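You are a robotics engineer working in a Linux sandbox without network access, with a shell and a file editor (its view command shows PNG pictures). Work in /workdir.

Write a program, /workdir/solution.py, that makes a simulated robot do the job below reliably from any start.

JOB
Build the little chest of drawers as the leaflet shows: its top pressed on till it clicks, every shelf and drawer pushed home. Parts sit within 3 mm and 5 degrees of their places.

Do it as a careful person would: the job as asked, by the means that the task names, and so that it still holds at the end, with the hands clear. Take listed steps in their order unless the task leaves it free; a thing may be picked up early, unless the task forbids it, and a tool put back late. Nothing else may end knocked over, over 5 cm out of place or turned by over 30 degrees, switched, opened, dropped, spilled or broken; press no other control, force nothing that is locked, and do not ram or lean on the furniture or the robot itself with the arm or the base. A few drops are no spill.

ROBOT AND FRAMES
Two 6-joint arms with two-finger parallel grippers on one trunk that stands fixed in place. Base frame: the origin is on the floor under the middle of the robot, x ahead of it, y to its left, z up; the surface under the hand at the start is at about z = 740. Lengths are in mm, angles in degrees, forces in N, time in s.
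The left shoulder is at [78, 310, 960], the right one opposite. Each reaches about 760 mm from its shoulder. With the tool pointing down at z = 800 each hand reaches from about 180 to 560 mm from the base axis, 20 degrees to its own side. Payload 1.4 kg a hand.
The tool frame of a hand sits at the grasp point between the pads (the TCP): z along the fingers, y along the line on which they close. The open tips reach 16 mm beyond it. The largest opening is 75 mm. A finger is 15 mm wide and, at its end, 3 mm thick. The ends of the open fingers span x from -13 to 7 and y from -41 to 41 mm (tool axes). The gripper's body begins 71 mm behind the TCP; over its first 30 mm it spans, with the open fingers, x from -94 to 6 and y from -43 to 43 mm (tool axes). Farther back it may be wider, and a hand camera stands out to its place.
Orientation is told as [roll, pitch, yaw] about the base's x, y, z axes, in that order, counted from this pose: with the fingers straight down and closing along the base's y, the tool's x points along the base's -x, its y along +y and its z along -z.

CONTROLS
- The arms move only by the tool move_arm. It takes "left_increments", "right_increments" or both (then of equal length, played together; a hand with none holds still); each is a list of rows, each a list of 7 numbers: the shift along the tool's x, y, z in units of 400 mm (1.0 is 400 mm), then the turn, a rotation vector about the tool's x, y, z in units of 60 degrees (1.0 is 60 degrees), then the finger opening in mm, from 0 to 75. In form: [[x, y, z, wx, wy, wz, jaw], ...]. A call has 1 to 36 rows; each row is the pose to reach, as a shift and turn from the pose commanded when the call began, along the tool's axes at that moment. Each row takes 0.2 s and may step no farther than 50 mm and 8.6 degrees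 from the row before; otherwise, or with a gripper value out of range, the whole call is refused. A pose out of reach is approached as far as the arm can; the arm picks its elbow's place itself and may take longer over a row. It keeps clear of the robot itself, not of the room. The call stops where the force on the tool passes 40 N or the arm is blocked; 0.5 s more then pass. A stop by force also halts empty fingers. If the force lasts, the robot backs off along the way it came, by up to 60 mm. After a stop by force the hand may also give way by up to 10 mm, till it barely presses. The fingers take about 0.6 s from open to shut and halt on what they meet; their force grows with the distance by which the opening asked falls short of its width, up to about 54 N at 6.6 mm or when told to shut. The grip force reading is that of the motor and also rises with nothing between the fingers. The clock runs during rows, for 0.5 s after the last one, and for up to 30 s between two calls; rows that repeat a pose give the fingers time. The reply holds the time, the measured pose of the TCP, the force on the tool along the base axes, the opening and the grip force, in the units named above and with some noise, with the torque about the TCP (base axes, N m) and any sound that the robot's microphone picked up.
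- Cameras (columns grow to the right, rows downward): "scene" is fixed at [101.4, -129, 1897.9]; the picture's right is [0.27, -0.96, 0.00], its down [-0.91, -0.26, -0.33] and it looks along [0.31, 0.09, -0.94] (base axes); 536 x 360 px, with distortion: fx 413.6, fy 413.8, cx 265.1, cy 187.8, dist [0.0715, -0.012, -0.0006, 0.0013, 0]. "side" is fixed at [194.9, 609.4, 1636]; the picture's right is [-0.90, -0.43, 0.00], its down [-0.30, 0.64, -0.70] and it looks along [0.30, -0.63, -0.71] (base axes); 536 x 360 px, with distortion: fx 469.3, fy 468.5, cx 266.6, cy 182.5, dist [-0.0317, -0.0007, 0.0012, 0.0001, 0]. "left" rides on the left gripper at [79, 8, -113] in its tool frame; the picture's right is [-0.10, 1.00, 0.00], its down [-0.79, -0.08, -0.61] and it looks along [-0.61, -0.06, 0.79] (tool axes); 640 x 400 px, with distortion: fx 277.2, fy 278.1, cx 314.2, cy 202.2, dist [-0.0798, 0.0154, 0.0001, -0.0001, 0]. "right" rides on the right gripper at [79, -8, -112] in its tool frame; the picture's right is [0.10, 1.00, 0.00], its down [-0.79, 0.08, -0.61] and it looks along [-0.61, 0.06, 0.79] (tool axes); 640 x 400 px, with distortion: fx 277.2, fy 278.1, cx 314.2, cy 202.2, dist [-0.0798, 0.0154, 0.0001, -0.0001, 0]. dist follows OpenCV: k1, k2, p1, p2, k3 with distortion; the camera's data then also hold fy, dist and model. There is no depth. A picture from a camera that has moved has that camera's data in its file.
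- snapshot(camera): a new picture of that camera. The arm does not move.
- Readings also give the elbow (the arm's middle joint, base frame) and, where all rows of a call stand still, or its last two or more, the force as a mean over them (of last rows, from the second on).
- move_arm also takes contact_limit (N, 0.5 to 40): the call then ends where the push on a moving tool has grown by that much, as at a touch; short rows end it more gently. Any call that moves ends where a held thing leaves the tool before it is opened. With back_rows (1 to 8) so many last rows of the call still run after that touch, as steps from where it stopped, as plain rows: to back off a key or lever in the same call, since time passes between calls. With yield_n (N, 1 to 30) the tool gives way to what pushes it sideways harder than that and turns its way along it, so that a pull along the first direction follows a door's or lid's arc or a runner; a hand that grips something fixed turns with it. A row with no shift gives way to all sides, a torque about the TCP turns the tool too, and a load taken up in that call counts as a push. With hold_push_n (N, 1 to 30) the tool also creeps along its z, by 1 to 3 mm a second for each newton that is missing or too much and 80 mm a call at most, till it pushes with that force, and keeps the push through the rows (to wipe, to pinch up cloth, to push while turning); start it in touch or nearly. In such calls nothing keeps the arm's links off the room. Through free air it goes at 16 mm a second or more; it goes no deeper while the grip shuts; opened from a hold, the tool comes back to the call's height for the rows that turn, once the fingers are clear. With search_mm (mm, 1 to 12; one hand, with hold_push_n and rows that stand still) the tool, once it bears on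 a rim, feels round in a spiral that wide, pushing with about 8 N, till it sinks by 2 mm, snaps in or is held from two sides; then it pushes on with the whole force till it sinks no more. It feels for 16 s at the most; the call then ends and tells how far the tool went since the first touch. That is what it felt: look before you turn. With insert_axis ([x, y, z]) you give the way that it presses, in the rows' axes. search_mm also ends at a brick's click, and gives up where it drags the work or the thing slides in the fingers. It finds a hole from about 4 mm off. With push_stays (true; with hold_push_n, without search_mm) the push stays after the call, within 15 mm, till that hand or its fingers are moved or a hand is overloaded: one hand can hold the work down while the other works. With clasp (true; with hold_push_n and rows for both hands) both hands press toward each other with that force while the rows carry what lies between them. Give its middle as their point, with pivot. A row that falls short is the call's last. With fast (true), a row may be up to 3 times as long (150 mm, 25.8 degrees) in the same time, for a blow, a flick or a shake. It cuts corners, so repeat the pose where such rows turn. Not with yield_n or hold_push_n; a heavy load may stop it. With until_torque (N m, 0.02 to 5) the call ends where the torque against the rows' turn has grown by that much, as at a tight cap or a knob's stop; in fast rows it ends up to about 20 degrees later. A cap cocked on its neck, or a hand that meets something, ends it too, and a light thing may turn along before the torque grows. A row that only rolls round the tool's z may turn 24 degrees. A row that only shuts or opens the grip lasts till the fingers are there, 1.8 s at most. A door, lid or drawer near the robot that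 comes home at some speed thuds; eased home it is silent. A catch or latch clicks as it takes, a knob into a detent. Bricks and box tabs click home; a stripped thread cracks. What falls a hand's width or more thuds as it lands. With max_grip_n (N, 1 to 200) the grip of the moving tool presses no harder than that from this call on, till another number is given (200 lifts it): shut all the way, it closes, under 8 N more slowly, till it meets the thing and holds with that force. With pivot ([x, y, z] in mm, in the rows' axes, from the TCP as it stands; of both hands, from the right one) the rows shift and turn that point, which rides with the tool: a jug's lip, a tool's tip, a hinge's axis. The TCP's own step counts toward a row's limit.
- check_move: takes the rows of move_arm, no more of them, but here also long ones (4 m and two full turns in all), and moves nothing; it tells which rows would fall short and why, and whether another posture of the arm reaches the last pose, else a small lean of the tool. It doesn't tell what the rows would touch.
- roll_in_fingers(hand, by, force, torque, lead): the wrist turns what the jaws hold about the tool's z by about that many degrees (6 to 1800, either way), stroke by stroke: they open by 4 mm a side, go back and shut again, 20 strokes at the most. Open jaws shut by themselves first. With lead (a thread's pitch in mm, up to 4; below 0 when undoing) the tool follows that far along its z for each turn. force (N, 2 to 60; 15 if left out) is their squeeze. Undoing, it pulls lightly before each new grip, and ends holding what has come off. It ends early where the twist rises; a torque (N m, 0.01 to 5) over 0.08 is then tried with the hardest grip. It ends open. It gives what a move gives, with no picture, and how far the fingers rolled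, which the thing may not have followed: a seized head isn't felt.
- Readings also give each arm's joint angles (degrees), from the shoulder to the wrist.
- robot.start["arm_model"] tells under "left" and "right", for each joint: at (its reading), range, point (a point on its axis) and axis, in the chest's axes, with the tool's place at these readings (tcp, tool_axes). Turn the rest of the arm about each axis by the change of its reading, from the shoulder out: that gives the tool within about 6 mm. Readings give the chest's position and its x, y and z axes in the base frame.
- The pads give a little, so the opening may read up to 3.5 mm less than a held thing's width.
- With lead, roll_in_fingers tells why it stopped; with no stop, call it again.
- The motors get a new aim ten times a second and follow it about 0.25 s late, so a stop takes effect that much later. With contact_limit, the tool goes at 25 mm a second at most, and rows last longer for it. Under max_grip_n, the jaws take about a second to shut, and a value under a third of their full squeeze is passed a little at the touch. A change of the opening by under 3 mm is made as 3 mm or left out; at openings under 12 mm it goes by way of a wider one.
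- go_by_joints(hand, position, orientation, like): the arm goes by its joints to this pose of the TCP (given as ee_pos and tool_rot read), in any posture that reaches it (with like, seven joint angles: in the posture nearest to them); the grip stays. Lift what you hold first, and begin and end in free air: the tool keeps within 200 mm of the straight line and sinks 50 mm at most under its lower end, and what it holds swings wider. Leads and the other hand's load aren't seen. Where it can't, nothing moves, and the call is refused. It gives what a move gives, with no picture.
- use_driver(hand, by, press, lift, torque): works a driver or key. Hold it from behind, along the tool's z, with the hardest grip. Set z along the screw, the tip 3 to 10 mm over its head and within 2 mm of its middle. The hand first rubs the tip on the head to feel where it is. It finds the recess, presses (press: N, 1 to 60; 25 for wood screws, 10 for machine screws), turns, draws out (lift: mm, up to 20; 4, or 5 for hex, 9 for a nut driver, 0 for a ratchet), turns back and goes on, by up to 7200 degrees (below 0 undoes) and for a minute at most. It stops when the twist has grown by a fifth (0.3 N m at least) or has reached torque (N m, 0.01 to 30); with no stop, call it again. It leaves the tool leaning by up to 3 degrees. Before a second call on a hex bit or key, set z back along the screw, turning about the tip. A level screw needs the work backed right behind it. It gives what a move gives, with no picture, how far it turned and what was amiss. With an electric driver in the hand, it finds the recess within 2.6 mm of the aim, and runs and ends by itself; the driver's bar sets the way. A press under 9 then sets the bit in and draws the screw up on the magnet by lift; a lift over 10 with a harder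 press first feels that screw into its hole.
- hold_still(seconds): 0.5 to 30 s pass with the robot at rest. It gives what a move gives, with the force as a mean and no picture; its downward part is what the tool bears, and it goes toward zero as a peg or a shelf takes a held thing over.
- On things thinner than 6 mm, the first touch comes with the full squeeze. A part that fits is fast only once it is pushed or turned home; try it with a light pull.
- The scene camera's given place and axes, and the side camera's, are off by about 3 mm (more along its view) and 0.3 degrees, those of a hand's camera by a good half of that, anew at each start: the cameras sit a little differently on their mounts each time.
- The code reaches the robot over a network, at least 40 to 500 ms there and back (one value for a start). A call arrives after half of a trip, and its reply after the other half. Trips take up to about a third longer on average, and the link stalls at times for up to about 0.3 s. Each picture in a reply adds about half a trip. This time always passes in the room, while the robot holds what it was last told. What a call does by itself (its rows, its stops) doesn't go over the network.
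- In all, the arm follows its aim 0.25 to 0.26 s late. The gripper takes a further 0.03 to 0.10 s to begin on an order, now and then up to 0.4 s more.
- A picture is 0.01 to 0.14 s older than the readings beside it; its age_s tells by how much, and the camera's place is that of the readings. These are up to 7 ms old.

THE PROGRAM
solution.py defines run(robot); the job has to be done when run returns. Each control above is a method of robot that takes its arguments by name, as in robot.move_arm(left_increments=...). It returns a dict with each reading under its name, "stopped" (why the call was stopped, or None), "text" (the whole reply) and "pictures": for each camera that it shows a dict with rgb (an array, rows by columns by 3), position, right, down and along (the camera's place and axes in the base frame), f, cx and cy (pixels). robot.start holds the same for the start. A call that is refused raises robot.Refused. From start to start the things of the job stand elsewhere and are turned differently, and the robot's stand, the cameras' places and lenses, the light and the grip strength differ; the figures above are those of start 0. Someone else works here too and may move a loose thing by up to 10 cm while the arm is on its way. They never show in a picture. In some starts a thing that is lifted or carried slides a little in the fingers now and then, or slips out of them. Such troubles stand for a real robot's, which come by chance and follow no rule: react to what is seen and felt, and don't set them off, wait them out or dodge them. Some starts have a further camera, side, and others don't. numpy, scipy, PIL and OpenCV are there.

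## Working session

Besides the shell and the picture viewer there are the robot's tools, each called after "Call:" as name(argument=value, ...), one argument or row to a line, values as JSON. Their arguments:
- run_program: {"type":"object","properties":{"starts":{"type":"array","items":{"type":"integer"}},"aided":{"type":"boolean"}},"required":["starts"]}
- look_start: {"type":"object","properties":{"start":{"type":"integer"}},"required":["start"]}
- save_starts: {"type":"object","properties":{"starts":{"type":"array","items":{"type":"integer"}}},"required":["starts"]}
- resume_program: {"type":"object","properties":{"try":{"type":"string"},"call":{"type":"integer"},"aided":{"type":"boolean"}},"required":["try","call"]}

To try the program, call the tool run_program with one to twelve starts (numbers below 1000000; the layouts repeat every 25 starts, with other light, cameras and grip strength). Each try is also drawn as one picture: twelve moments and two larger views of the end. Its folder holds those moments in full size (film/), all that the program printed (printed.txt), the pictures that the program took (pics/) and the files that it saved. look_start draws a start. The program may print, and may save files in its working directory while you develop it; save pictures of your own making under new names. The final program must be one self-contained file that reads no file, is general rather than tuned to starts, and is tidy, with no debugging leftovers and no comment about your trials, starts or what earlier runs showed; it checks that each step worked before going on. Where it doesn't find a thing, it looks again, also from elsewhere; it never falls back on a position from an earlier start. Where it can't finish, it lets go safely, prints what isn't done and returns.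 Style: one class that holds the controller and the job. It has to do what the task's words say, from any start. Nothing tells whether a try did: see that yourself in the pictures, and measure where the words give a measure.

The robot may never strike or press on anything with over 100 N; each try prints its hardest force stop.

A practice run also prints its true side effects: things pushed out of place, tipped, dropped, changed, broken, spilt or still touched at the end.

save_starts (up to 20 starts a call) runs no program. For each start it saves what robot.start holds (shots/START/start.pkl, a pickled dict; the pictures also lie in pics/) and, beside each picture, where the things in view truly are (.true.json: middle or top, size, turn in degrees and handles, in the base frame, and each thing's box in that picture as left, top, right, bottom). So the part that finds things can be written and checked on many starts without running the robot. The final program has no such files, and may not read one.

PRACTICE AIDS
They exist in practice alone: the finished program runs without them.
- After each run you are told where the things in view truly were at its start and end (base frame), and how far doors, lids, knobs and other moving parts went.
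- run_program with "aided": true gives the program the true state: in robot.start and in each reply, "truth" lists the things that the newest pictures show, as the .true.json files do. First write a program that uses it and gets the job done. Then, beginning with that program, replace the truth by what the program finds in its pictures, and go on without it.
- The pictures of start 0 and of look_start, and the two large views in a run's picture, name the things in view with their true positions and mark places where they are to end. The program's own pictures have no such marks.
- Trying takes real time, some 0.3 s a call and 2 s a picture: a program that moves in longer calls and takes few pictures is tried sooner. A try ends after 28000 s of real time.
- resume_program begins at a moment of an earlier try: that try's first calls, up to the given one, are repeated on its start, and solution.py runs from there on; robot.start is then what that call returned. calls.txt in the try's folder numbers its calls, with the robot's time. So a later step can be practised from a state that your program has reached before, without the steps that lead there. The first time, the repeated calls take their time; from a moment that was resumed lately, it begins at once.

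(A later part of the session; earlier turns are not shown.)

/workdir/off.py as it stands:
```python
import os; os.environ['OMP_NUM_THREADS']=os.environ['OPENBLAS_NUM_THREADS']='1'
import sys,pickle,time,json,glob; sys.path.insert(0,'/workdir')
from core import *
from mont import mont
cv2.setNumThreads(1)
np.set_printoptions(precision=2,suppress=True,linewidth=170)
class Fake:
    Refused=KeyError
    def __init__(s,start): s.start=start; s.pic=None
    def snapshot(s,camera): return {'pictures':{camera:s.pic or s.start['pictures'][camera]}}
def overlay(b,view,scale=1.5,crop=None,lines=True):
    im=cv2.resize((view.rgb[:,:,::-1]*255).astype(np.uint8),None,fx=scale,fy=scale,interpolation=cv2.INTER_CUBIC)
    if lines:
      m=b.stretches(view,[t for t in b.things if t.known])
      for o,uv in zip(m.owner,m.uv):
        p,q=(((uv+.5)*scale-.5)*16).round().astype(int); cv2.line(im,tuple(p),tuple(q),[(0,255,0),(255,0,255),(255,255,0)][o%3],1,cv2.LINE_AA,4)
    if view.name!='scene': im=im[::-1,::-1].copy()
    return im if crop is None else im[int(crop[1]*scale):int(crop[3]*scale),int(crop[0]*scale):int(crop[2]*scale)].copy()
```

```bash
cd /workdir && cat s/e_paths.py s/g_job.py s/h_run.py
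```

```text
    # ------------------------------------------------------------ free paths

    def other(self, arm):
        return self.right if arm is self.left else self.left

    def moving_points(self, arm, jaw=None):
        """Points of the hand and of what it holds, in the tool's frame."""
        points = hand_points(arm.gap if jaw is None else jaw)
        if arm.load:
            points = np.vstack([points, apply(arm.load.local, SKINS[arm.load.kind])])
        return points

    def clearance(self, points, tools, ignore=(), give=0):
        """For each tool pose, how near its points come to the room and to the parts as last seen (up to 40).

        The table and the board count as so many mm farther off as give says.
        """
        if len(tools) > 60:
            return np.concatenate([self.clearance(points, half, ignore, give) for half in np.array_split(tools, 2)])
        world = np.einsum("nij,pj->npi", tools[:, :3, :3], points) + tools[:, None, :3, 3]
        nearest = np.minimum(world[..., 2] - (BOARD_TOP - 9) + give, 40)
        skipped = [*ignore, self.left.load, self.right.load]
        solids = [(thing.shape, self.place(thing), give * (thing is self.board))
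                  for thing in self.things if not any(thing is other for other in skipped)]
        for shape, frame, extra in solids + [(SURROUNDINGS, self.board.local, 0)] * self.board.known:
            local = apply(inv(frame), world)
            close = ((local > shape.low - 40) & (local < shape.high + 40)).all(-1)
            nearest[close] = np.minimum(nearest[close], outside(shape, local[close]) + extra)
        return nearest.min(1)

    def arm_balls(self, arm, joints):
        """Centres of balls of about 45 mm radius that cover an arm from its elbow on, and its load."""
        tools, points, _ = forward(arm, joints)
        hand = np.array([[-44, 0, -160], [-65, 0, -100], [-15, 0, -100], [55, 0, -112], [-20, 0, -35], [-55, 0, -60.]])
        if arm.load:
            corners = apply(arm.load.local, box(*np.c_[arm.load.shape.low, arm.load.shape.high].ravel()))
            hand = np.vstack([hand, (corners + load_middle(arm)) / 2])
        hand = np.einsum("...ij,pj->...pi", tools[..., :3, :3], hand) + tools[..., None, :3, 3]
        links = [points[..., 2, :] * (1 - s) + points[..., 3, :] * s for s in (0, .25, .5, .75, 1)] + [points[..., 4, :]]
        return np.concatenate([np.stack(links, -2), hand], -2)

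    def arm_gap(self, arm, joints):
        """For each row of joint angles, the gap to the other arm."""
        theirs = self.arm_balls(self.other(arm), self.other(arm).joints)
        return np.linalg.norm(self.arm_balls(arm, joints)[:, :, None] - theirs, axis=-1).min((1, 2)) - 90

    def raised(self, arm, tool, rise):
        """The pose lifted, and drawn toward the shoulder as far as it must be to stay in reach."""
        inward = unit(arm.lines[0, :2, 0] - tool[:2, 3])
        options = [at(*way * inward, rise) @ tool @ at(pitch=-lean) for lean in (0, 15) for way in range(0, 200, 20)]
        return options[np.argmax(np.minimum(self.reach_margin(arm, options), 2))]

    def freedom(self, arm, joints, points):
        """For each row of joint angles, the tool's place and its room to all that it might hit."""
        tools = base_error(arm) @ forward(arm, joints + joint_errors(arm, joints[len(joints) // 2]))[0]
        robot = np.minimum(self.arm_gap(arm, joints), body_gap(arm, joints) + 15)
        return tools[:, :3, 3], np.minimum(self.clearance(points, tools), robot)

    def route(self, arm, goal, points):
        """The corners of a short free way through joint space, from a road map that is checked as needed."""
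        lifted = [self.raised(arm, tool, rise) for tool in (self.tool(arm), goal) for rise in (30, 70, 120, 180, 250)]
        nodes = np.vstack([arm.joints, self.solve(arm, [goal])[0], self.solve(arm, lifted)[0]])
        detours = nodes[0] + self.random.random((150, 1)) * (nodes[1] - nodes[0])
        detours = np.clip(detours + self.random.normal((0, -20, 0, 0, 0, 0), 20, (150, 6)) * DEG, *arm.limits * .97)
        places, free = self.freedom(arm, detours, points)
        nodes = np.vstack([nodes, detours[(free > 35) & (places[:, 2] < 1150) & (places[:, 0] > 170)][:40]])
        ends, end_rooms = map(np.concatenate, zip(*[self.freedom(arm, nodes[k:k + 1], points) for k in (0, 1)]))
        lengths = np.linalg.norm((nodes[:, None] - nodes) * (1, 1, 1, .6, .6, .4), axis=2) + .1
        rooms = np.full(lengths.shape, np.inf)
        for margin in (25, 14, 6):
            while True:
                before = dijkstra(lengths * (rooms >= margin), indices=0, return_predecessors=True)[1]
                chain = [1]
                while chain[0] > 0:
                    chain.insert(0, before[chain[0]])
                if chain[0] < 0:
                    break
                unchecked = [(a, b) for a, b in zip(chain, chain[1:]) if rooms[a, b] == np.inf]
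                if not unchecked:
                    return nodes[chain]
                a, b = unchecked[0]
                places, free = self.freedom(arm, np.linspace(nodes[a], nodes[b], int(lengths[a, b] * 30) + 2), points)
                needed = (end_rooms - 3 + .08 * np.linalg.norm(places[:, None] - ends, axis=2)).min(1)
                rooms[a, b] = rooms[b, a] = np.where(free < needed, free, 40).min()
        raise RuntimeError(f"the {arm.hand} arm finds no free way")

    def travel(self, arm, goal, jaw=None):
        """Goes by the joints to a pose, around whatever is in the way."""
        if self.reach_margin(arm, [goal])[0] < -5:
            raise RuntimeError(f"a pose is out of the {arm.hand} arm's reach")
        self.get_in_step(arm)
        corners, path = self.route(arm, goal, self.moving_points(arm, max(arm.gap, jaw or 0))), []
        for a, b in zip(corners, corners[1:]):
            path += [a + (b - a) * share for share in eased(int(np.abs(b - a).max() / (4.5 * DEG)) + 1)]
        arm.jaw, arm.haven = arm.jaw if jaw is None else float(jaw), None
        self.follow(arm, path + path[-1:])
        if apart(self.tool(arm), goal)[0] > 30:
            raise RuntimeError(f"something holds the {arm.hand} arm up")
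        arm.haven = goal
        self.get_in_step(arm)

    def park(self, arm):
        goal = tool_at(170, arm.side * 460, 1010, arm.side * 20, 5)
        if not arm.load and apart(self.tool(arm), goal)[0] > 40:
            self.travel(arm, goal)

    def survey(self):
        """Finds the parts, then shows them to each hand's camera from several sides to learn the arms' errors."""
        for arm in self.arms:
            self.park(arm)
        self.find_board()
        for arm in self.arms:
            trusted = 0
            for spot in TOURS[arm.hand]:
                goal = self.board.local @ tool_at(*spot)
                if self.reach_margin(arm, [goal])[0] > 3:
                    self.travel(arm, goal)
                    view = self.look(arm)
                    trusted += view.trusted
                    if view.trusted and trusted > 2:
                        self.search_all(view)
            self.park(arm)
            if trusted < 3:
                raise RuntimeError(f"the {arm.hand} hand's camera does not make out the parts")


    # ------------------------------------------------------------ the job

    def stash_top(self):
        """Lays the top on the shelves, where the right hand reaches it. That makes room for the chest."""
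        top = self.top
        self.free_hands(top)
        for _ in range(5):
            if not holder(top):
                self.face(top, -90)
                self.pick_up(top)
            if self.lay_aside(holder(top), 2):
                return
            self.hand_over(holder(top))
        raise RuntimeError("the top does not get out of the way")

    def choose_site(self):
        """A place for the chest that is clear of the other parts and that both arms can work at."""
        sites = np.array([self.board.local @ at(u, v, 0, yaw)
                          for yaw in (-45, -40, -50, -35) for u in (64, 76, 86) for v in range(150, -40, -10)])
        rim = SKINS["plinth"][SKINS["plinth"][:, 2] == PLINTH_HEIGHT]
        merits = 1.5 * self.clearance(rim, sites, [self.plinth])
        for hand, poses in WORK_POSES.items():
            for tool in poses:
                merits = np.minimum(merits, self.reach_margin(self.arms[HANDS.index(hand)], sites @ tool))
        return sites[merits.argmax()]

    def place_plinth(self):
        arm, plinth, site = self.right, self.plinth, self.choose_site()
        if not arm.load:
            self.face(plinth, heading(site))
            merits = self.grip_merits(arm, plinth, PLINTH_GRIPS, plinth.local, [site])
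            if merits.max() < 0:
                raise RuntimeError("the right hand cannot get at the plinth")
            self.grasp(arm, plinth, PLINTH_GRIPS[self.choose(merits)])
        shifted = pose(self.place(plinth)[:3, :3], site[:3, 3])
        self.carry(arm, at(z=5) @ self.place(plinth), at(z=5) @ shifted, at(z=5) @ site, step=20)
        self.carry(arm, at(z=-3) @ site)
        self.release(arm, opening=58)
        self.let_move(plinth, 2, 2)
        self.move(arm, at(z=50) @ self.tool(arm), step=20)
        self.look(arm)
        distance, angle = apart(plinth.local, site)
        if not plinth.known or distance > 12 or angle > 6:
            raise RuntimeError("the plinth did not get to its place")

    def stand_upright(self, upright, seat):
        arm = self.obtain(upright, [self.chest() @ seat @ at(z=z) for z in (0, 60)])
        self.insert(arm, seat, UPRIGHT_ENTRY, apply(seat, (0, 0, 96)), (90, 75, 60, 105))
        for force in (2, 3, 4, 5):
            self.feed(arm, seat, [(at(-1, 0, 6), 1), (at(), 4), (at(), 6)], (1, 1, 0, 1.5), (0, 0, -force))
            self.look_both(arm, upright)
            if self.offset(upright, seat)[2] < 4:
                break
        self.release(arm, self.plinth)
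        self.move(arm, self.tool(arm) @ at(z=-50), step=20)
        self.verify(arm, upright, seat, (5, 5, 3))

    def fit_back(self, back, seat):
        if back.parent is self.plinth:
            self.grasp(self.right, back, BACK_GRIPS[0])
            self.withdraw(self.right, seat, BACK_ENTRY)
        arm = self.obtain(back, [self.chest() @ seat @ at(z=22) @ BACK_ENTRY.stops[0][0]])
        arm.opening = 22
        self.insert(arm, seat, BACK_ENTRY, (61, 0, 160), (0, -15, 15, -30))
        self.release(arm, self.plinth)
        self.move(arm, self.tool(arm) @ at(z=-50), step=20)
        self.verify(arm, back, seat, (5, 5, 8))

    def fit_top(self):
        arm, top, seat = self.right, self.top, TOP_SEAT
        if not self.clicked():
            if top.parent is self.plinth:
                self.put(top, None, self.place(top), 3, 3)
            self.obtain(top, [self.chest() @ at(z=25) @ seat])
            self.insert(arm, seat, TOP_ENTRY, (0, 0, 150), (0, -15, 15, -30))
            for force in range(18, 40, 3):
                if not self.clicked():
                    self.press(arm, (0, 0, -force))
            if not self.clicked():
                raise RuntimeError("the top does not click")
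        if arm.load:
            self.release(arm, self.plinth)
        self.move(arm, self.tool(arm) @ at(z=-50), step=20)
        self.verify(arm, top, seat, (4, 4, 3))

    def clicked(self):
        """Whether the top has snapped on, and not popped off since."""
        return self.heard.rfind("snap") > self.heard.rfind("pop")

    def slide_in(self, thing, seat):
        """Feeds a shelf or drawer in as far as the hand has room, and pushes it home."""
        arm = self.left
        if thing.parent is not self.plinth:
            self.obtain(thing, [self.chest() @ seat @ at(x) for x in (-160, -60)])
            plan = SHELF_ENTRY if thing.kind == "shelf" else DRAWER_ENTRIES[thing.colour]
            self.insert(arm, seat, plan, apply(seat, (-85, 0, 15)), (90, 75, 60, 105))
            self.release(arm, self.plinth)
            self.put(thing, self.plinth, seat @ at(self.offset(thing, seat)[0]), (2, .5, .6), .6)
            self.move(arm, at(*self.chest()[:3, :3] @ (-65, 0, 5)) @ self.tool(arm), step=20)
            if self.look_both(arm, thing) < .25:
                self.put(thing, None, self.place(thing), 3, 3)
                self.look_both(arm, thing)
                raise RuntimeError(f"the {thing.kind} did not stay in")
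        else:
            self.watch(self.right, self.chest() @ seat @ at(-85, 0, 15), (90, 75, 60, 105))
        self.push_home(thing, seat)

    def inspect(self, seats):
        """Looks from both sides whether the shelves and drawers have stayed home, and pushes those that have not."""
        for thing, seat in seats:
            self.put(thing, self.plinth, seat, (1.1, .3, .3), .2)
        doubted = set(range(len(seats)))
        for arm, yaws in ((self.left, (-25, -15, -35, 0)), (self.right, (45, 55, 35, 65))):
            self.park(self.other(arm))
            self.watch(arm, self.chest() @ at(-60, 0, 90), yaws, (45, 35, 25), (200, 240, 280))
            doubted &= {number for number, (thing, _) in enumerate(seats) if thing.support < .35}
        for number, (thing, seat) in enumerate(seats):
            if self.offset(thing, seat)[0] < -1.5 or (number in doubted and thing.kind == "drawer"):
                self.put(thing, self.plinth, seat @ at(-5), (2, .3, .3), .2)
                self.slide_in(thing, seat)

    def steps(self):
        """The leaflet's steps, each as a name, a method and its arguments."""
        yield "look the parts over", self.survey
        yield "lay the top aside", self.stash_top
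        yield "set the plinth", self.place_plinth
        for upright, y in zip(self.uprights, (-PITCH, 0, PITCH)):
            yield f"stand the {upright.kind}", self.stand_upright, upright, at(0, y, PLINTH_HEIGHT)
        yield "slide the back down", self.fit_back, self.back, BACK_SEAT
        yield "press the top on", self.fit_top
        self.shelves.sort(key=lambda shelf: shelf.local[1, 3])
        seats = [(shelf, at(0, y, PLINTH_HEIGHT + z + .5)) for shelf, (z, y) in zip(self.shelves, product(GROOVES, (-33, 33)))]
        seats += [(drawer, at(0, y, PLINTH_HEIGHT + DRAWER_FLOORS[drawer.colour] + .4))
                  for drawer, y in zip(self.drawers, (-33, 33) * 3)]
        for thing, seat in seats:
            yield f"slide a {thing.colour} {thing.kind} in", self.slide_in, thing, seat
        yield "check the chest", self.inspect, seats

    def recover(self):
        """Draws the hands back into free air after a mishap."""
        for arm in self.arms:
            try:
                if self.clearance(self.moving_points(arm), self.tool(arm)[None])[0] < 10:
                    self.move(arm, at(z=30) @ self.tool(arm) if arm.haven is None else arm.haven, step=20)
            except RuntimeError as trouble:
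                print(f"While backing off, {trouble}.")
            self.get_in_step(arm)

    def take_stock(self):
        """Finds what has been lost from sight, so that it is not run into."""
        for arm in self.arms:
            if arm.load and not arm.load.known:
                self.lay_aside(arm)
        for thing in self.things:
            if thing.fallen:
                self.locate(thing)
        if not all(thing.known for thing in self.things):
            self.scan()
        self.locate(self.plinth)

    def attempt(self, name, step, *arguments):
        for self.mishaps in range(8):
            try:
                if self.board.known:
                    self.take_stock()
                if "pop" in self.heard and not self.clicked():
                    self.fit_top()
                step(*arguments)
                return True
            except RuntimeError as trouble:
                print(f"While trying to {name}, {trouble}.")
                self.recover()
        return False

    def let_go(self, arm):
        """Puts down what a hand still holds and takes the hand away."""
        if arm.load:
            self.lay_aside(arm)
        self.park(arm)

    def build(self):
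        for name, *step in self.steps():
            if not self.attempt(name, *step):
                print(f"Not done: {name}, and all that follows.")
                break
        for arm in self.arms * 3:
            try:
                self.let_go(arm)
            except RuntimeError as trouble:
                print(f"While clearing the {arm.hand} hand, {trouble}.")
                self.recover()


def run(robot):
    ChestBuilder(robot).build()
```

```bash
cd /workdir && cat s/f_hands.py
```

```text
    # ------------------------------------------------------------ finding

    def merit(self, arm, tools, points, room, ignore=(), give=0):
        """Up to 15: how easily the arm reaches each pose while these points of the tool keep their room."""
        tools = np.array(tools)
        merits = np.minimum(self.reach_margin(arm, tools), 15)
        open_ones = merits > 0
        merits[open_ones] = np.minimum(merits[open_ones], 15 * self.clearance(points, tools[open_ones], ignore, give) / room)
        return merits

    def choose(self, merits):
        """The first option that serves well enough; after a mishap the best one, and after more any good one."""
        chance = self.random.uniform(.5 if self.mishaps > 1 else 1, 1, len(merits))
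        return np.argmax(np.minimum(merits, 15 if self.mishaps else 8) * chance)

    def watch(self, arm, frame, yaws, leans=(42, 32, 22), distances=(290, 350)):
        """Looks at a frame's origin from the first of these sides that suits, if any does, and gives the view."""
        tools = np.array([frame @ tool_at(0, 0, 0, yaw, lean) @ at(*-(EYE + distance * GAZE))
                          for yaw, lean, distance in product(yaws, leans, distances)])
        merits = np.minimum(self.merit(arm, tools, hand_points(75), 30), self.arm_gap(arm, self.solve(arm, tools)[0]) / 3)
        if merits.max() > 3 and not arm.load:
            self.travel(arm, tools[np.minimum(merits, 8).argmax()], 75)
            return self.look(arm)
        return None

    def scan(self):
        """Looks for the lost things with the fixed camera."""
        for arm in self.arms:
            self.park(arm)
        view = self.snapshot("scene")
        self.fit(view, self.tracked())
        self.search_all(view)
        return view

    def hunt(self, thing):
        """Looks from several sides around the place where a thing was last known, and finds it in any pose."""
        last, fallen = thing.local, thing.fallen
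        centre = apply(last, middle(thing.kind))[:2] + self.random.normal(0, 15 * self.mishaps, 2)
        views, looker = [self.with_clues(self.scan(), thing)], None
        for arm in self.arms:
            self.park(self.other(arm))
            for yaws in ((30, 15, 45), (-75, -90, -60), (-20, -35, -5)):
                view = self.watch(arm, at(*centre, BOARD_TOP + 20), np.multiply(yaws, arm.side), (15, 0, 30), (250, 300))
                if view and view.trusted:
                    views, looker = views + [self.with_clues(view, thing)], arm
            if len(views) > 3:
                break
        if not looker or thing.known:
            return
        thing.fallen = False
        self.put(thing, None, self.fallen_pose(thing, views, centre), 2, 2)
        self.park(self.other(looker))
        self.watch(looker, at(*apply(thing.local, middle(thing.kind))), np.multiply((-20, 10, -50, 40), looker.side),
                   (20, 5, 35), (210, 260, 310))
        if thing.support < .4:
            thing.known, thing.fallen, thing.local = False, fallen, last

    def locate(self, thing):
        """Looks for a lost thing with the fixed camera, around its last place, and then all over the board."""
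        if not (thing.known or thing.fallen):
            self.scan()
        if not thing.known and thing.local[2, 3] and len(self.family(thing)) == 1:
            self.hunt(thing)
        for arm in (self.right, self.left):
            for spot in TOURS[arm.hand]:
                goal = self.board.local @ tool_at(*spot)
                if not (thing.known or thing.fallen or arm.load) and self.merit(arm, [goal], hand_points(75), 40)[0] > 8:
                    self.park(self.other(arm))
                    self.travel(arm, goal)
                    self.search_all(self.look(arm))
        if not thing.known:
            raise RuntimeError(f"the {thing.kind} is not to be found")

    def face(self, thing, yaw):
        """Of the ways to regard a symmetric thing, takes one that is right side up and near a heading."""
        self.locate(thing)
        centre = at(*middle(thing.kind))
        ways = thing.local @ centre @ FLIPS[:4 if thing.kind in ("shelf", "back") else 2] @ inv(centre)
        best = np.argmax(2 * ways[:, 2, 2] + ways[:, :3, 0] @ at(yaw=yaw)[:3, 0])
        if best and not thing.parent:
            self.put(thing, None, ways[best], 1, 1)

    # ------------------------------------------------------------ taking and leaving

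    def grip_merits(self, arm, thing, choices, frame, targets=()):
        """How well each grip serves for taking a thing at a pose and for bringing it to its targets."""
        tools, merits = np.array([grip.tool for grip in choices]), np.full(len(choices), 15.)
        skipped = self.family(self.board)[1:] if thing.parent is self.board else [thing]
        for opening, way in product({grip.opening for grip in choices}, (0, 45)):
            these = np.array([grip.opening == opening for grip in choices]) & (merits > 0)
            if these.any():
                poses = backed_off(thing.kind, frame @ tools[these], way)
                merits[these] = np.minimum(merits[these], self.merit(arm, poses, hand_points(opening), 6, skipped, 5))
        for target in targets:
            merits = np.minimum(merits, self.reach_margin(arm, target @ tools))
        return np.minimum(merits, 15 * np.array([grip.worth for grip in choices]))

    def confirm(self, arm, thing):
        """Looks whether a thing is still where it was."""
        before = self.place(thing)
        self.look(arm)
        if not thing.known or max(apart(before, self.place(thing))) > 15:
            thing.fallen = not thing.known and self.mishaps > 0
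            raise RuntimeError(f"the {thing.kind} is not where it was")

    @staticmethod
    def check_grip(thing, before):
        if (np.array(apart(before, thing.local)) > (10, 7)).any():
            raise RuntimeError(f"the {thing.kind} has slid in the fingers")

    def grasp(self, arm, thing, grip):
        """Closes the fingers on a thing."""
        self.park(self.other(arm))
        self.travel(arm, backed_off(thing.kind, self.place(thing) @ grip.tool, 60), grip.opening)
        self.confirm(arm, thing)
        self.work_with(arm, np.zeros(3))
        self.settle(arm, backed_off(thing.kind, self.place(thing) @ grip.tool, 32), 2.5, 1)
        self.confirm(arm, thing)
        self.settle(arm, self.place(thing) @ grip.tool, 1.8, 2)
        self.set_jaw(arm, 0, 6)
        if abs(arm.gap + 1 - grip.width) > 3.5 or arm.gap < 1.2:
            self.set_jaw(arm, grip.opening)
            self.let_move(thing, 3, 3)
            raise RuntimeError(f"the fingers missed the {thing.kind}")
        error = inv(grip.tool) @ inv(self.place(thing)) @ self.tool(arm)
        squared = twisted(np.r_[error[:3, 3], rotvec(error[:3, :3])] * (1, 0, 1, 0, 1, 0))
        self.put(thing, arm, inv(grip.tool @ squared), .8, .7)
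        self.let_move(thing, 1, 1)
        arm.load, arm.opening, arm.width = thing, grip.opening, arm.gap

    def carry(self, arm, *frames, **manner):
        """Moves the held thing in straight lines through these poses."""
        self.move(arm, *[frame @ inv(arm.load.local) for frame in frames], **manner)

    def lift(self, arm, thing, grip):
        self.grasp(arm, thing, grip)
        rise, step = (35, 35) if thing.kind in FACE_HEIGHT else (45, 12)
        self.carry(arm, at(z=rise) @ self.place(thing), step=step)

    def release(self, arm, parent=None, opening=None):
        thing = arm.load
        arm.load, arm.lead = None, np.zeros(6)
        self.put(thing, parent, inv(self.place(parent)) @ self.place(thing), 1.5, 1.5)
        self.follow(arm, [arm.joints] * 2, (0, 0))
        self.set_jaw(arm, opening or arm.opening)

    def set_down(self, arm, frame):
        thing, grip = arm.load, inv(arm.load.local)
        above = at(z=6 if thing.kind in FACE_HEIGHT else 26) @ frame
        self.travel(arm, at(z=19) @ above @ grip)
        if thing.known:
            self.confirm(arm, thing)
            self.work_with(arm, np.zeros(3))
            self.settle(arm, above @ inv(thing.local), 2.5, 2)
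        self.carry(arm, at(z=-3) @ frame, step=5)
        self.release(arm, opening=None if thing.known else 75)
        self.move(arm, backed_off(thing.kind, self.tool(arm), 50), step=20)
        self.look(arm)

    def free_stages(self, thing):
        """The free places for gripping a thing anew, and their worth: most where the hand that fits it gets at it."""
        hand, choices = FITTING_GRIPS[thing.kind]
        stages = self.board.local @ np.array(STAGES[thing.kind])
        stages = stages[self.clearance(SKINS[thing.kind], stages, [thing, self.board, *self.shelves * (thing is self.top)]) > 8]
        merits = [self.grip_merits(self.arms[HANDS.index(hand)], thing, choices, stage).max() for stage in stages]
        return stages, np.where(np.array(merits) > 6, 1, .3)

    def resting_places(self, arm):
        """The stages, and spare places for the held thing as it hangs, with their merits."""
        thing = arm.load
        stages, worths = self.free_stages(thing)
        rest = RESTS[np.argmax(RESTS[:, 2, :3] @ self.place(thing)[2, :3])]
        rest = at(z=-apply(rest, thing.shape.corners)[:, 2].min()) @ rest
        racked = [other for other in self.things if other.parent is self.board and thing.kind in RACK_SLOTS]
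        spare = self.board.local @ np.array(SPARE_PLACES) @ rest
        spare = spare[self.clearance(SKINS[thing.kind], at(z=4) @ spare, give=5) > 8]
        frames = np.concatenate([stages, spare])
        tools = frames @ inv(thing.local)
        merits = np.minimum(*[self.merit(arm, at(z=rise) @ tools, hand_points(arm.opening), 6, racked, 5) for rise in (3, 25)])
        return frames, np.minimum(merits, 10) * np.r_[worths, np.full(len(spare), .1)]

    def lay_aside(self, arm, least=0):
        """Sets the held thing down on the best place in reach, and tells whether there was one of that merit."""
        frames, merits = self.resting_places(arm)
        if merits.max(initial=0) > least:
            self.park(self.other(arm))
            self.set_down(arm, frames[self.choose(np.where(merits > least, merits / 1.25, 0))])
        elif not least:
            raise RuntimeError(f"there is no room to lay the {arm.load.kind} down")
        return not arm.load

    def pick_up(self, thing):
        """Lifts a thing with either hand, by a grip with which it can be staged or passed on if there is one."""
        hand, fitting = FITTING_GRIPS[thing.kind]
        stages, worths = self.free_stages(thing)
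        options = []
        for choices in (MOVING_GRIPS.get(thing.kind), all_grips(thing.kind)):
            for arm in self.arms * bool(choices):
                merits = np.minimum(self.grip_merits(arm, thing, choices, self.place(thing)), 10)
                for number in np.argsort(-merits, kind="stable")[:min((merits > 0).sum(), 60)]:
                    grip, future = choices[number], [2]
                    if thing.kind not in FACE_HEIGHT:
                        future += [10 * (arm.hand != hand and hands_apart(grip.tool, grip.opening, fitting[0]) > 2)]
                    elif len(stages):
                        future += list(np.minimum(self.reach_margin(arm, at(z=15) @ stages @ grip.tool), 10) * worths)
                    options.append((min(merits[number], max(future)) + .05 * merits[number], arm, grip))
            if max([option[0] for option in options], default=0) > 3 and self.mishaps < 3:
                break
        if not options:
            raise RuntimeError(f"no hand can get at the {thing.kind}")
        _, arm, grip = options[self.choose(np.array([option[0] for option in options]) * .75)]
        self.lift(arm, thing, grip)

    def hand_over(self, giver):
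        """Passes the held thing to the other hand, by a grip that is as near as may be to the one for fitting it."""
        thing, taker, held = giver.load, self.other(giver), inv(giver.load.local)
        hand, fitting = FITTING_GRIPS[thing.kind]
        choices = [grip for grip in fitting * (taker.hand == hand) if hands_apart(held, giver.opening, grip) > 2]
        if not choices:
            spare = [grip for grip in all_grips(thing.kind) if hands_apart(held, giver.opening, grip) > 4]
            worths = [grip.worth + (hands_apart(grip.tool, grip.opening, fitting[0]) > 3) * (thing.kind not in FACE_HEIGHT)
                      + .3 * self.random.random() for grip in spare]
            choices = [spare[number] for number in np.argsort(worths)[::-1][:8]]
        frames = jostled(np.array([at(330, 0, 890)] * 1500), 25, 150, self.random) @ at(*-middle(thing.kind))
        frames[0] = at(330, 0, 870)
        giving = self.merit(giver, frames @ held, self.moving_points(giver), 40)
        frames, giving = frames[giving > 3], giving[giving > 3]
        if not (choices and len(frames)):
            raise RuntimeError(f"the {thing.kind} cannot be passed on")
        theirs, merits = self.arm_balls(giver, self.solve(giver, frames @ held)[0])[:, None, :6], []
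        for grip in choices:
            ours = self.arm_balls(taker, self.solve(taker, frames @ grip.tool)[0])[:, :6, None]
            merits.append(np.min([giving, (np.linalg.norm(ours - theirs, axis=-1).min((1, 2)) - 90) / 3,
                                  *[self.merit(taker, frames @ grip.tool @ at(z=-way), PALM_SKIN[::4], 40) for way in (0, 60)],
                                  self.reach_margin(giver, frames @ held @ at(z=-70)) + 3], 0))
        number, best = np.divmod(self.choose(np.ravel(merits)), len(frames))
        if merits[number][best] < 1:
            raise RuntimeError(f"the {thing.kind} cannot be passed on")
        self.park(taker)
        self.travel(giver, frames[best] @ held)
        grip = thing.local
        self.watch(taker, at(*apply(self.place(thing), middle(thing.kind)), heading(self.tool(giver))),
                   (90, -90, 70, -70, 110, -110, 50, -50, 130, -130), (50, 35, 15))
        self.check_grip(thing, grip)
        self.grasp(taker, thing, choices[number])
        giver.load = None
        self.set_jaw(giver, min(giver.opening + 10, 75))
        self.move(giver, self.tool(giver) @ at(z=-70))
        self.look(giver)

    def free_hands(self, thing):
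        """Lays down whatever else the hands hold, and the thing too if it is not known how it hangs."""
        for arm in self.arms:
            if arm.load and not (arm.load is thing and thing.known):
                self.lay_aside(arm)

    def serves(self, arm, choices, targets):
        """Whether the hand holds its load by about one of these grips, and has the reach and room for its targets."""
        tool = inv(arm.load.local)
        distance, angle = min((apart(tool, grip.tool) for grip in choices), key=sum)
        tools = np.array(targets) @ tool
        roomy = self.clearance(hand_points(arm.opening), tools).min() > 4 or (distance < 8 and angle < 8)
        return distance < 70 and angle < 32 and roomy and self.reach_margin(arm, tools).min() > 0

    def obtain(self, thing, targets):
        """Gets a part into the hand that fits it, by a grip that serves for that, and gives that arm."""
        hand, choices = FITTING_GRIPS[thing.kind]
        arm, stale = self.arms[HANDS.index(hand)], self.mishaps in (2, 4)
        self.free_hands(thing)
        for _ in range(9):
            if arm.load and not stale and self.serves(arm, choices, targets):
                return arm
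            stale = False
            if holder(thing):
                if not (thing.kind in FACE_HEIGHT and self.lay_aside(holder(thing), 2)):
                    self.hand_over(holder(thing))
                continue
            self.locate(thing)
            if thing.kind in FACING:
                self.face(thing, FACING[thing.kind])
            merits = self.grip_merits(arm, thing, choices, self.place(thing), targets)
            if merits.max() > 3:
                self.lift(arm, thing, choices[self.choose(merits)])
            else:
                self.pick_up(thing)
        raise RuntimeError(f"the {thing.kind} cannot be gripped for fitting")

    # ------------------------------------------------------------ fitting

    def chest(self):
        if not self.plinth.known:
            raise RuntimeError("the chest is not where it was")
        return self.plinth.local

    def offset(self, thing, seat, point=(0, 0, 0)):
        """How far a point of a thing is from its place, along the axes of its seat in the chest."""
        return apply(inv(self.chest() @ seat) @ self.place(thing), point) - point

    def look_both(self, arm, thing):
        """Looks with both hands, and gives the share of a thing's edges that fit."""
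        marks = []
        for looker in (arm, self.other(arm)):
            self.look(looker)
            marks.append((thing.shown, thing.shown * thing.support))
        shown, fitting = np.sum(marks, 0)
        return (fitting + 3) / (shown + 6)

    def feed(self, arm, seat, stops, sway=(0, 0, 0, 0), force=(0, 0, 0), grip=None):
        """Leads a thing, trembling and swaying, through stops: a pose in its seat's frame and the rows to it.

        The grip is the tool's pose as seen from the thing; it is needed for one that is only pushed.
        """
        last, frames = stops[0][0], []
        for stop, rows in stops:
            frames += [between(last, stop, k / rows) for k in range(1, rows + 1)]
            last = stop
        waves = np.sin(np.outer(np.arange(len(frames)), 2 * np.pi / np.array([5, 7, 5, 12]))) * sway
        frames = [at(*wave) @ frame for wave, frame in zip(waves, frames)] + frames[-1:] * 3
        path = self.joint_path(arm, self.chest() @ seat @ np.array(frames) @ (inv(arm.load.local) if grip is None else grip))
        self.follow(arm, path, np.r_[np.full(len(waves), 2.1), 1.4, .9, 0],
                    np.outer(np.r_[np.linspace(0, 1, len(waves)), 1, .5, 0], force))
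        self.let_move(self.plinth, .7, .4)
        if arm.load and not arm.load.guided:
            self.let_move(arm.load, .7, 1)

    def align(self, arm, seat, tip, within):
        """Brings the tip of the held thing to its place at a seat, going by the cameras."""
        for attempt in range(5):
            self.settle(arm, self.chest() @ seat @ inv(arm.load.local), np.min(within), 2 if attempt else 1)
            self.look_both(arm, arm.load)
            if np.linalg.norm(self.offset(arm.load, seat, tip) / within) < 1:
                break

    def try_entry(self, arm, seat, plan, scatter):
        """Lines the held thing up, feeds it in and tells whether it went."""
        aim = seat @ at(*np.cross(plan.way, self.random.normal(0, scatter, 3)) + 1.5 * scatter * plan.way)
        self.align(arm, aim @ plan.stops[0][0], plan.tips[0], plan.within)
        self.feed(arm, aim, plan.stops, plan.sway)
        self.look_both(arm, arm.load)
        return (np.abs(self.offset(arm.load, seat @ plan.goal, plan.tips)) < plan.fits).all()

    def feed_on(self, arm, seat, plan):
        """Feeds the held thing deeper, as far as the hand has room, and tells whether it followed."""
        stops = np.array([at(*plan.way * way) @ plan.goal for way in np.arange(0, -plan.way @ plan.goal[:3, 3], 3)])
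        room = self.clearance(hand_points(arm.opening), self.chest() @ seat @ stops @ inv(arm.load.local))
        count = max((np.minimum.accumulate(room) > 5).sum(), 1)
        arm.load.guided = True
        self.feed(arm, seat, [(plan.goal, 1), (stops[count - 1], count)], plan.wiggle)
        self.look_both(arm, arm.load)
        return self.offset(arm.load, seat @ stops[count - 1], plan.tips[0]) @ plan.way > -8

    def withdraw(self, arm, seat, plan):
        """Draws the held thing straight out of its seat."""
        depth, clear = self.offset(arm.load, seat) @ plan.way, plan.stops[0][0][:3, 3] @ plan.way - 3
        rows = int(abs(depth - clear) / 5) + 4
        arm.load.guided = False
        self.feed(arm, seat, [(at(*plan.way * depth), 1), (at(*plan.way * clear), rows)])

    def insert(self, arm, seat, plan, watched, yaws):
        """Brings the held thing into its seat while the other hand watches a point of the chest."""
        thing = arm.load
        self.park(self.other(arm))
        grip = thing.local
        self.travel(arm, self.chest() @ seat @ at(*plan.standoff) @ plan.stops[0][0] @ inv(grip))
        self.look(arm)
        self.watch(self.other(arm), self.chest() @ at(*watched), yaws)
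        self.check_grip(thing, grip)
        self.work_with(arm, apply(thing.local, plan.tips[0]), self.chest()[:3, :3] @ plan.way)
        for attempt in range(6):
            if self.try_entry(arm, seat, plan, min(.3 * attempt, 1)) and (not plan.wiggle or self.feed_on(arm, seat, plan)):
                return
            self.withdraw(arm, seat, plan)
        raise RuntimeError(f"the {thing.kind} does not go in")

    def verify(self, arm, thing, seat, tolerance):
        """Looks whether a part that was let go has come to sit in its place."""
        results = []
        for local in (seat, thing.local):
            self.put(thing, self.plinth, local, (1.2, 1.2, 2), 1)
            results.append((self.look_both(arm, thing), self.belief()))
            if results[-1][0] > .55:
                break
        support, belief = max(results, key=lambda result: result[0])
        self.restore(belief)
        if support < .3:
            self.put(thing, None, self.place(thing), 3, 3)
            self.look_both(arm, thing)
        if support < .3 or (np.abs(self.offset(thing, seat, thing.shape.corners)) > tolerance).any():
            raise RuntimeError(f"the {thing.kind} does not sit in its place")
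        self.put(thing, self.plinth, seat, .4, .3)

    def press(self, arm, force):
        """Builds up a force where the hand stands, and eases it off again. The arm's guard may end this early."""
        shares = np.r_[np.linspace(0, 1, int(np.linalg.norm(force) / 3) + 3), 1, 1]
        try:
            self.follow(arm, [arm.joints] * len(shares), np.ones(len(shares)), np.outer(shares, force))
            self.follow(arm, [arm.joints] * len(shares), np.zeros(len(shares)), np.outer(shares[::-1], force))
        except RuntimeError:
            if not arm.load:
                raise

    def touched_depth(self, arm, thing, seat):
        """Where a shelf or drawer is if the fingertips touch its front, counted from its seat."""
        edge = apply(inv(self.chest() @ seat) @ self.tool(arm), FINGER_EDGE)
        return edge[(edge[:, 2] > 0) & (edge[:, 2] < thing.shape.high[2]), 0].max(initial=-200) + thing.shape.high[0]

    def push_home(self, thing, seat):
        """Pushes with the fingertips in short, rising strokes: pressed down, the part would jam and shove the chest."""
        arm, tool, depth = self.left, pusher(thing.kind, seat), self.offset(thing, seat)[0]
        self.travel(arm, self.chest() @ seat @ at(depth - 28) @ tool, 32)
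        self.work_with(arm, np.zeros(3), self.chest()[:3, 0])
        self.look(arm)
        self.settle(arm, self.chest() @ seat @ at(depth - 9, 0, -1) @ tool, 2, 2)
        rise = 0
        for _ in range(14):
            before, aim = depth, depth + 20 if depth < -16 else 6
            self.feed(arm, seat, [(inv(self.chest() @ seat) @ self.tool(arm) @ inv(tool), 1), (at(depth - 6, 0, -1), 5),
                                  (at(aim, 0, 1.5 + rise - depth / 16), 9)], grip=tool)
            self.put(thing, self.plinth, seat @ at(max(depth, self.touched_depth(arm, thing, seat))), (1.5, .6, .6), .5)
            self.let_move(self.plinth, 1, .5)
            self.look(self.right)
            depth = max(depth, self.touched_depth(arm, thing, seat))
            if aim == 6 and depth > (.5 if depth > before + 1 else -2):
                break
            rise = min(rise + 3, 6) if depth < before + 6 and aim < 6 else 0
        self.put(thing, self.plinth, seat @ at(min(depth, 1)), (1, .4, .4), .3)
        self.move(arm, self.chest() @ seat @ at(min(depth, 0) - 45) @ tool, step=20)
        self.let_move(self.plinth, 1.5, .7)
        if self.look_both(arm, thing) < .25 or depth < -2:
            raise RuntimeError(f"the {thing.kind} is not home")
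```

```bash
cd /workdir && cat dev.py && cat tmp/tro.sh lg.sh tmp/ck.py tmp/t_scene.py
```

```text
import pickle, time, traceback, copy
RESUME = None


class Spy:
    def __init__(s, robot):
        s.r = robot; s.start = robot.start; s.Refused = robot.Refused; s.calls = 0; s.last = robot.start; s.truth = robot.start.get('truth'); s.wait = 0
    def __getattr__(s, name):
        def call(**k):
            t = time.time(); s.calls += 1
            r = getattr(s.r, name)(**k); s.wait += time.time() - t
            if name == 'snapshot':
                s.truth = r.get('truth'); s.meta = {a: b for a, b in r['pictures'][k['camera']].items() if a != 'rgb'}
            else: s.last = r
            return r
        return call


def nm(b, t):
    return t.kind[:5].strip() + (t.colour[0] + str(b.drawers.index(t) % 2) if t.kind == 'drawer' else str([x is t for x in b.shelves].index(True)) if t.kind == 'shelf' else '') if t.kind != 'drawer' else t.colour[0] + str([x is t for x in b.drawers].index(True) % 2)


class Dev(ChestBuilder):
    def __init__(s, robot):
        s.out = open('log.txt', 'w'); s.states = open('states.pkl', 'wb'); s.t0 = time.time()
        s.moves = open('moves.pkl', 'wb')
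        if RESUME:
            s.robot = Spy(robot); s.unpack(open(RESUME, 'rb').read()); s.robot.calls = int(RESUME.split('_')[-1][:-4])
        else: super().__init__(Spy(robot))
    def say(s, *a):
        print('[%d]' % s.robot.calls, *[np.round(x, 1).tolist() if isinstance(x, np.ndarray) else '%.2f' % x if isinstance(x, float) else x for x in a], file=s.out, flush=True)
    def state(s): return {k: v for k, v in s.__dict__.items() if k not in ('robot', 'out', 'states', 'moves')}
    def pack(s):
        d = s.state()
        for t in s.things: t.shape = None
        raw = pickle.dumps(d)
        for t in s.things: t.shape = SHAPES[t.kind]
        return raw
    def unpack(s, raw):
        s.__dict__.update(pickle.loads(raw))
        pass
        for t in s.things: t.shape = SHAPES[t.kind]
    def snapshot(s, name):
        view = super().snapshot(name); s.before = None; raw = s.pack(); s.before = raw
        return view
    def dump(s, view):
        before, s.before = s.before, None
        pickle.dump(dict(call=s.robot.calls, cam=view.name, meta=s.robot.meta, before=before, after=s.pack(), truth=s.robot.truth), s.states); s.states.flush()
    def look(s, arm, *a, **k):
        c0 = s.camera(arm.hand)[0]; t = time.process_time()
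        view = super().look(arm, *a, **k); s.dump(view)
        s.say('look', arm.hand[0], '' if view.trusted else 'UNTRUSTED', 'cam moved %.1f %.2f' % apart(c0, s.camera(arm.hand)[0]), ' '.join('%s:%d/%.0f' % (nm(s, x), x.shown, 100 * x.support) for x in s.things if x.shown), 'lost:' + ','.join(nm(s, x) for x in s.things if not x.known), '%.1fs' % (time.process_time() - t))
        return view
    def find_board(s):
        try: super().find_board()
        finally:
            s.dump(SimpleNamespace(name='scene')); s.say('board', s.board.local[:2, 3], heading(s.board.local), 'lost:' + ','.join(nm(s, x) for x in s.things if not x.known))
    def search(s, view, thing, *a, **k):
        r = super().search(view, thing, *a, **k); s.say('search', nm(s, thing), r, s.place(thing)[:3, 3], heading(s.place(thing))); return r
    def send(s, arm, commands):
        try: super().send(arm, commands)
        finally: s.sent(arm, commands)
    def sent(s, arm, commands):
        L = s.robot.last
        pickle.dump(dict(call=s.robot.calls, hand=arm.hand, cmd=np.array(commands[-1]), q=arm.joints, f=L[arm.hand + '_ft_force'], t=L[arm.hand + '_ft_torque'], gap=arm.gap, grip=L[arm.hand + '_grip_force'], text=L['text']), s.moves); s.moves.flush()
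        if L['stopped']: s.say('STOPPED', arm.hand, L['stopped'])
        odd = [l for l in L['text'].split('\n') if not l.startswith(('clock', 'left_', 'right_', 'chest ', 'stops so far', 'left joints', 'right joints'))]
        if odd: s.say('TEXT', odd)
        if np.linalg.norm(L[arm.hand + '_ft_force']) > 20: s.say('FORCE', np.array(L[arm.hand + '_ft_force']))
    def settle(s, arm, goal, *a, **k):
        n = s.robot.calls; r = super().settle(arm, goal, *a, **k); T = s.tool(arm)
        s.say('settle', arm.hand[0], s.robot.calls - n, 'err', T[:3, 3] - goal[:3, 3], rotvec(T[:3, :3] @ goal[:3, :3].T) / DEG); return r
    def set_jaw(s, arm, jaw, *a, **k):
        super().set_jaw(arm, jaw, *a, **k); s.say('jaw', arm.hand[0], jaw, arm.gap, s.robot.last[arm.hand + '_grip_force'])
    def grasp(s, arm, thing, grip):
        s.say('grip', arm.hand[0], nm(s, thing), 'w', grip.width, grip.worth, grip.tool[:3, 3], grip.tool[:3, 2], 'at', s.place(thing)[:3, 3], heading(s.place(thing)), 'up', s.place(thing)[2, :3])
        super().grasp(arm, thing, grip)
    def slid_pose(s, thing, view):
        t = time.process_time(); r = super().slid_pose(thing, view); s.say('SLID?', nm(s, thing), '%.1f %.1f' % apart(r, s.place(thing)), '%.0fs' % (time.process_time() - t)); return r
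    def lift(s, arm, thing, grip):
        super().lift(arm, thing, grip)
        name = nm(s, thing); drops = getattr(s, 'drops', [])
        s.pending = None
        if name in drops: drops.remove(name); s.pending = thing
    def follow(s, arm, path, *a, **k):
        if getattr(s, 'pending', None) is not None and arm.load is s.pending:
            s.pending = None; n = int(s.random.integers(1, min(len(path), 9) + 1))
            super().follow(arm, path[:n]); load, arm.load = arm.load, None
            s.say('DROP', nm(s, load), s.place(load)[:3, 3], s.place(load)[2, :3])
            s.set_jaw(arm, min(arm.width + getattr(s, "wide", 12), 75), 4); arm.load = load; s.set_jaw(arm, 0, 6)
            raise RuntimeError('not dropped')
        super().follow(arm, path, *a, **k)
    def set_down(s, arm, frame):
        s.say('SETDOWN', arm.hand[0], nm(s, arm.load), (inv(s.board.local) @ frame)[:3, 3], heading(frame), frame[2, :3]); super().set_down(arm, frame)
    def hand_over(s, giver):
        t = time.process_time(); s.say('HANDOVER', giver.hand[0], nm(s, giver.load)); super().hand_over(giver); s.say('handed %.0fs' % (time.process_time() - t))
    def fallen_pose(s, thing, views, centre):
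        t = time.process_time()
        pickle.dump(dict(state=s.pack(), thing=[x is thing for x in s.things].index(True), centre=centre, truth=s.robot.truth,
                         views=[SimpleNamespace(**{k: v for k, v in w.__dict__.items() if k != 'channels'} | dict(rgb=(w.rgb * 255).astype(np.uint8), clues=w.clues.astype(np.float16))) for w in views]), open('hunt_%d.pkl' % s.robot.calls, 'wb'))
        r = super().fallen_pose(thing, views, centre)
        s.say('HUNT', nm(s, thing), len(views), apply(r, middle(thing.kind)), heading(r), 'up', r[2, :3] * 10, '%.0fs' % (time.process_time() - t)); return r
    def offset(s, thing, seat, point=(0, 0, 0)):
        r = super().offset(thing, seat, point); s.say('  offset', nm(s, thing), r if r.size < 7 else np.abs(r).max(0)); return r
    def attempt(s, name, step, *a):
        def logged(*a):
            try: step(*a)
            except RuntimeError as e: s.say('TROUBLE', name, e); raise
        s.say('STEP', name)
        import io, contextlib
        with contextlib.redirect_stdout(io.StringIO()): r = super().attempt(name, logged, *a)
        s.stepno = getattr(s, 'stepno', 0) + 1; s.checkpoint('s%d' % s.stepno); return r
    def steps(s):
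        if not RESUME: return super().steps()
        if s.stepno > 8:
            class Fixed(list):
                def sort(self, **k): pass
            order = s.shelves if getattr(s, 'sorted', 0) else sorted(s.shelves, key=lambda t: (t.parent is not s.plinth, round(t.local[2, 3] / 45) * (t.parent is s.plinth), t.local[1, 3]))
            keep, s.shelves = s.shelves, Fixed(order); out = [x for x in super().steps()][s.stepno:]; s.shelves = order; return out
        import itertools
        return itertools.islice(super().steps(), s.stepno, None)
    def push_home(s, thing, seat):
        n = s.robot.calls; c = s.plinth.local
        try: super().push_home(thing, seat)
        finally: s.say('PUSHED', nm(s, thing), s.robot.calls - n, (inv(s.plinth.local @ seat) @ s.place(thing))[:3, 3], 'chest moved %.1f %.1f' % apart(c, s.plinth.local))
    def touched_depth(s, arm, thing, seat):
        r = super().touched_depth(arm, thing, seat); s.say('  touch %.1f' % r, (inv(s.plinth.local @ seat) @ s.tool(arm) @ inv(pusher(thing.kind, seat)))[:3, 3], 'seen %.1f' % (inv(seat) @ thing.local)[0, 3]); return r
    def look_both(s, arm, thing):
        r = super().look_both(arm, thing); s.say('  support', nm(s, thing), float(r)); return r
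    def route(s, arm, goal, points):
        t = time.process_time(); r = super().route(arm, goal, points); s.say('route', arm.hand[0], len(r), goal[:3, 3], '%.1fs' % (time.process_time() - t)); return r
    def try_entry(s, arm, seat, plan, scatter):
        t = arm.load; n = s.robot.calls; ok = super().try_entry(arm, seat, plan, scatter)
        rot = rotvec((inv(s.place(s.plinth) @ seat) @ s.place(t))[:3, :3]) / DEG
        s.say('TRIAL', {'drawer': 'D' + str(t.colour)[0], 'top': 'T', 'back': 'B', 'shelf': 'S'}.get(t.kind, 'U'), 0, int(ok), s.robot.calls - n, np.zeros(3), ChestBuilder.offset(s, t, seat @ plan.goal, plan.tips[0]), rot)
        return ok
    def feed_on(s, arm, seat, plan):
        ok = super().feed_on(arm, seat, plan); s.say('FEDON', nm(s, arm.load), bool(ok), ChestBuilder.offset(s, arm.load, seat, plan.tips[0])); return ok
    def checkpoint(s, name):
        s.before = None; open('ck_%s_%d.pkl' % (name, s.robot.calls), 'wb').write(s.pack()); s.say('CHECKPOINT', name, 'real %.0f wait %.0f cpu %.0f' % (time.time() - s.t0, s.robot.wait, time.process_time()))
    def report(s):
        for arm in s.arms: e = arm.errors; s.say(arm.hand, 'base', e[:3], e[3:5] / DEG, 'off', e[OFFSET] / DEG, 'lash', e[LASH] / DEG * 10, 'mount', e[MOUNT][:3], 'bias', arm.bias / DEG)
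        for t in s.things: s.say(nm(s, t), t.known, s.place(t)[:3, 3], heading(s.place(t)), 'knob', float(t.knob))


def run(robot):
    b = Dev(robot)
    try: script(b)
    except Exception:
        b.say(traceback.format_exc()); print(traceback.format_exc().splitlines()[-1])
    b.checkpoint('end'); b.report()


def ticket():
    import os
    for n in range(100):
        try: os.mkdir('/workdir/tmp/tickets/%d' % n); return n
        except FileExistsError: pass
        except Exception: return int(time.time() * 1000) % 6
#!/bin/bash
for d in /workdir/runs/$1_start*; do echo "== ${d##*_start} $(grep -c PUSHED $d/log.txt) pushed, $(grep TRIAL $d/log.txt | awk '{n[$3]++; k[$3]+=$5} END{for(x in n) printf "%s %d/%d ",x,k[x],n[x]}')"; grep -E "DROP|HUNT|TROUBLE|Traceback|Error|thud|pop|SLID|leant|FORCE" $d/log.txt | sed -E 's/TROUBLE (slide a |stand the |slide the |press the |lay the )?//' | cut -c1-${3:-100} | awk '{k=$0; sub(/^\[[0-9]+\] /,"",k); if(k!=p) printf "%s%s",(NR>1?"\n":""),$0; else printf " +"; p=k} END{if(NR)print ""}' | head -${2:-20}; done
#!/bin/bash
# lg.sh run from to [width]: log lines of calls from..to, shortened
awk -v a=$2 -v b=$3 '{ if (match($0,/^\[[0-9]+\]/)) n=substr($0,2,RLENGTH-2)+0; if (n>=a && n<=b) print }' runs/$1*/log.txt | sed -E 's/ (board|shelf[0-3]|[byr][01]):[0-9]+\/[0-9]+//g; s/ lost: / /; s/ cam moved//' | sed '/CHECKPOINT end/,$d' | cut -c1-${4:-150}
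import sys; sys.path.insert(0,'/workdir')
from off import *
def ck(run,name):
    f=sorted(glob.glob(f'/workdir/runs/{run}/ck_{name}_*.pkl'))[-1]
    b=ChestBuilder.__new__(ChestBuilder); b.__dict__.update(pickle.load(open(f,'rb')))
    for t in b.things: t.shape=SHAPES[t.kind]
    return b
def show(b,kinds=None):
    for t in b.things:
        if not kinds or t.kind in kinds: T=b.place(t); print(t.kind,t.known,t.fallen,T[:3,3].round(1),round(heading(T),1),T[2,:3].round(2))cat: tmp/t_scene.py: No such file or directory
```

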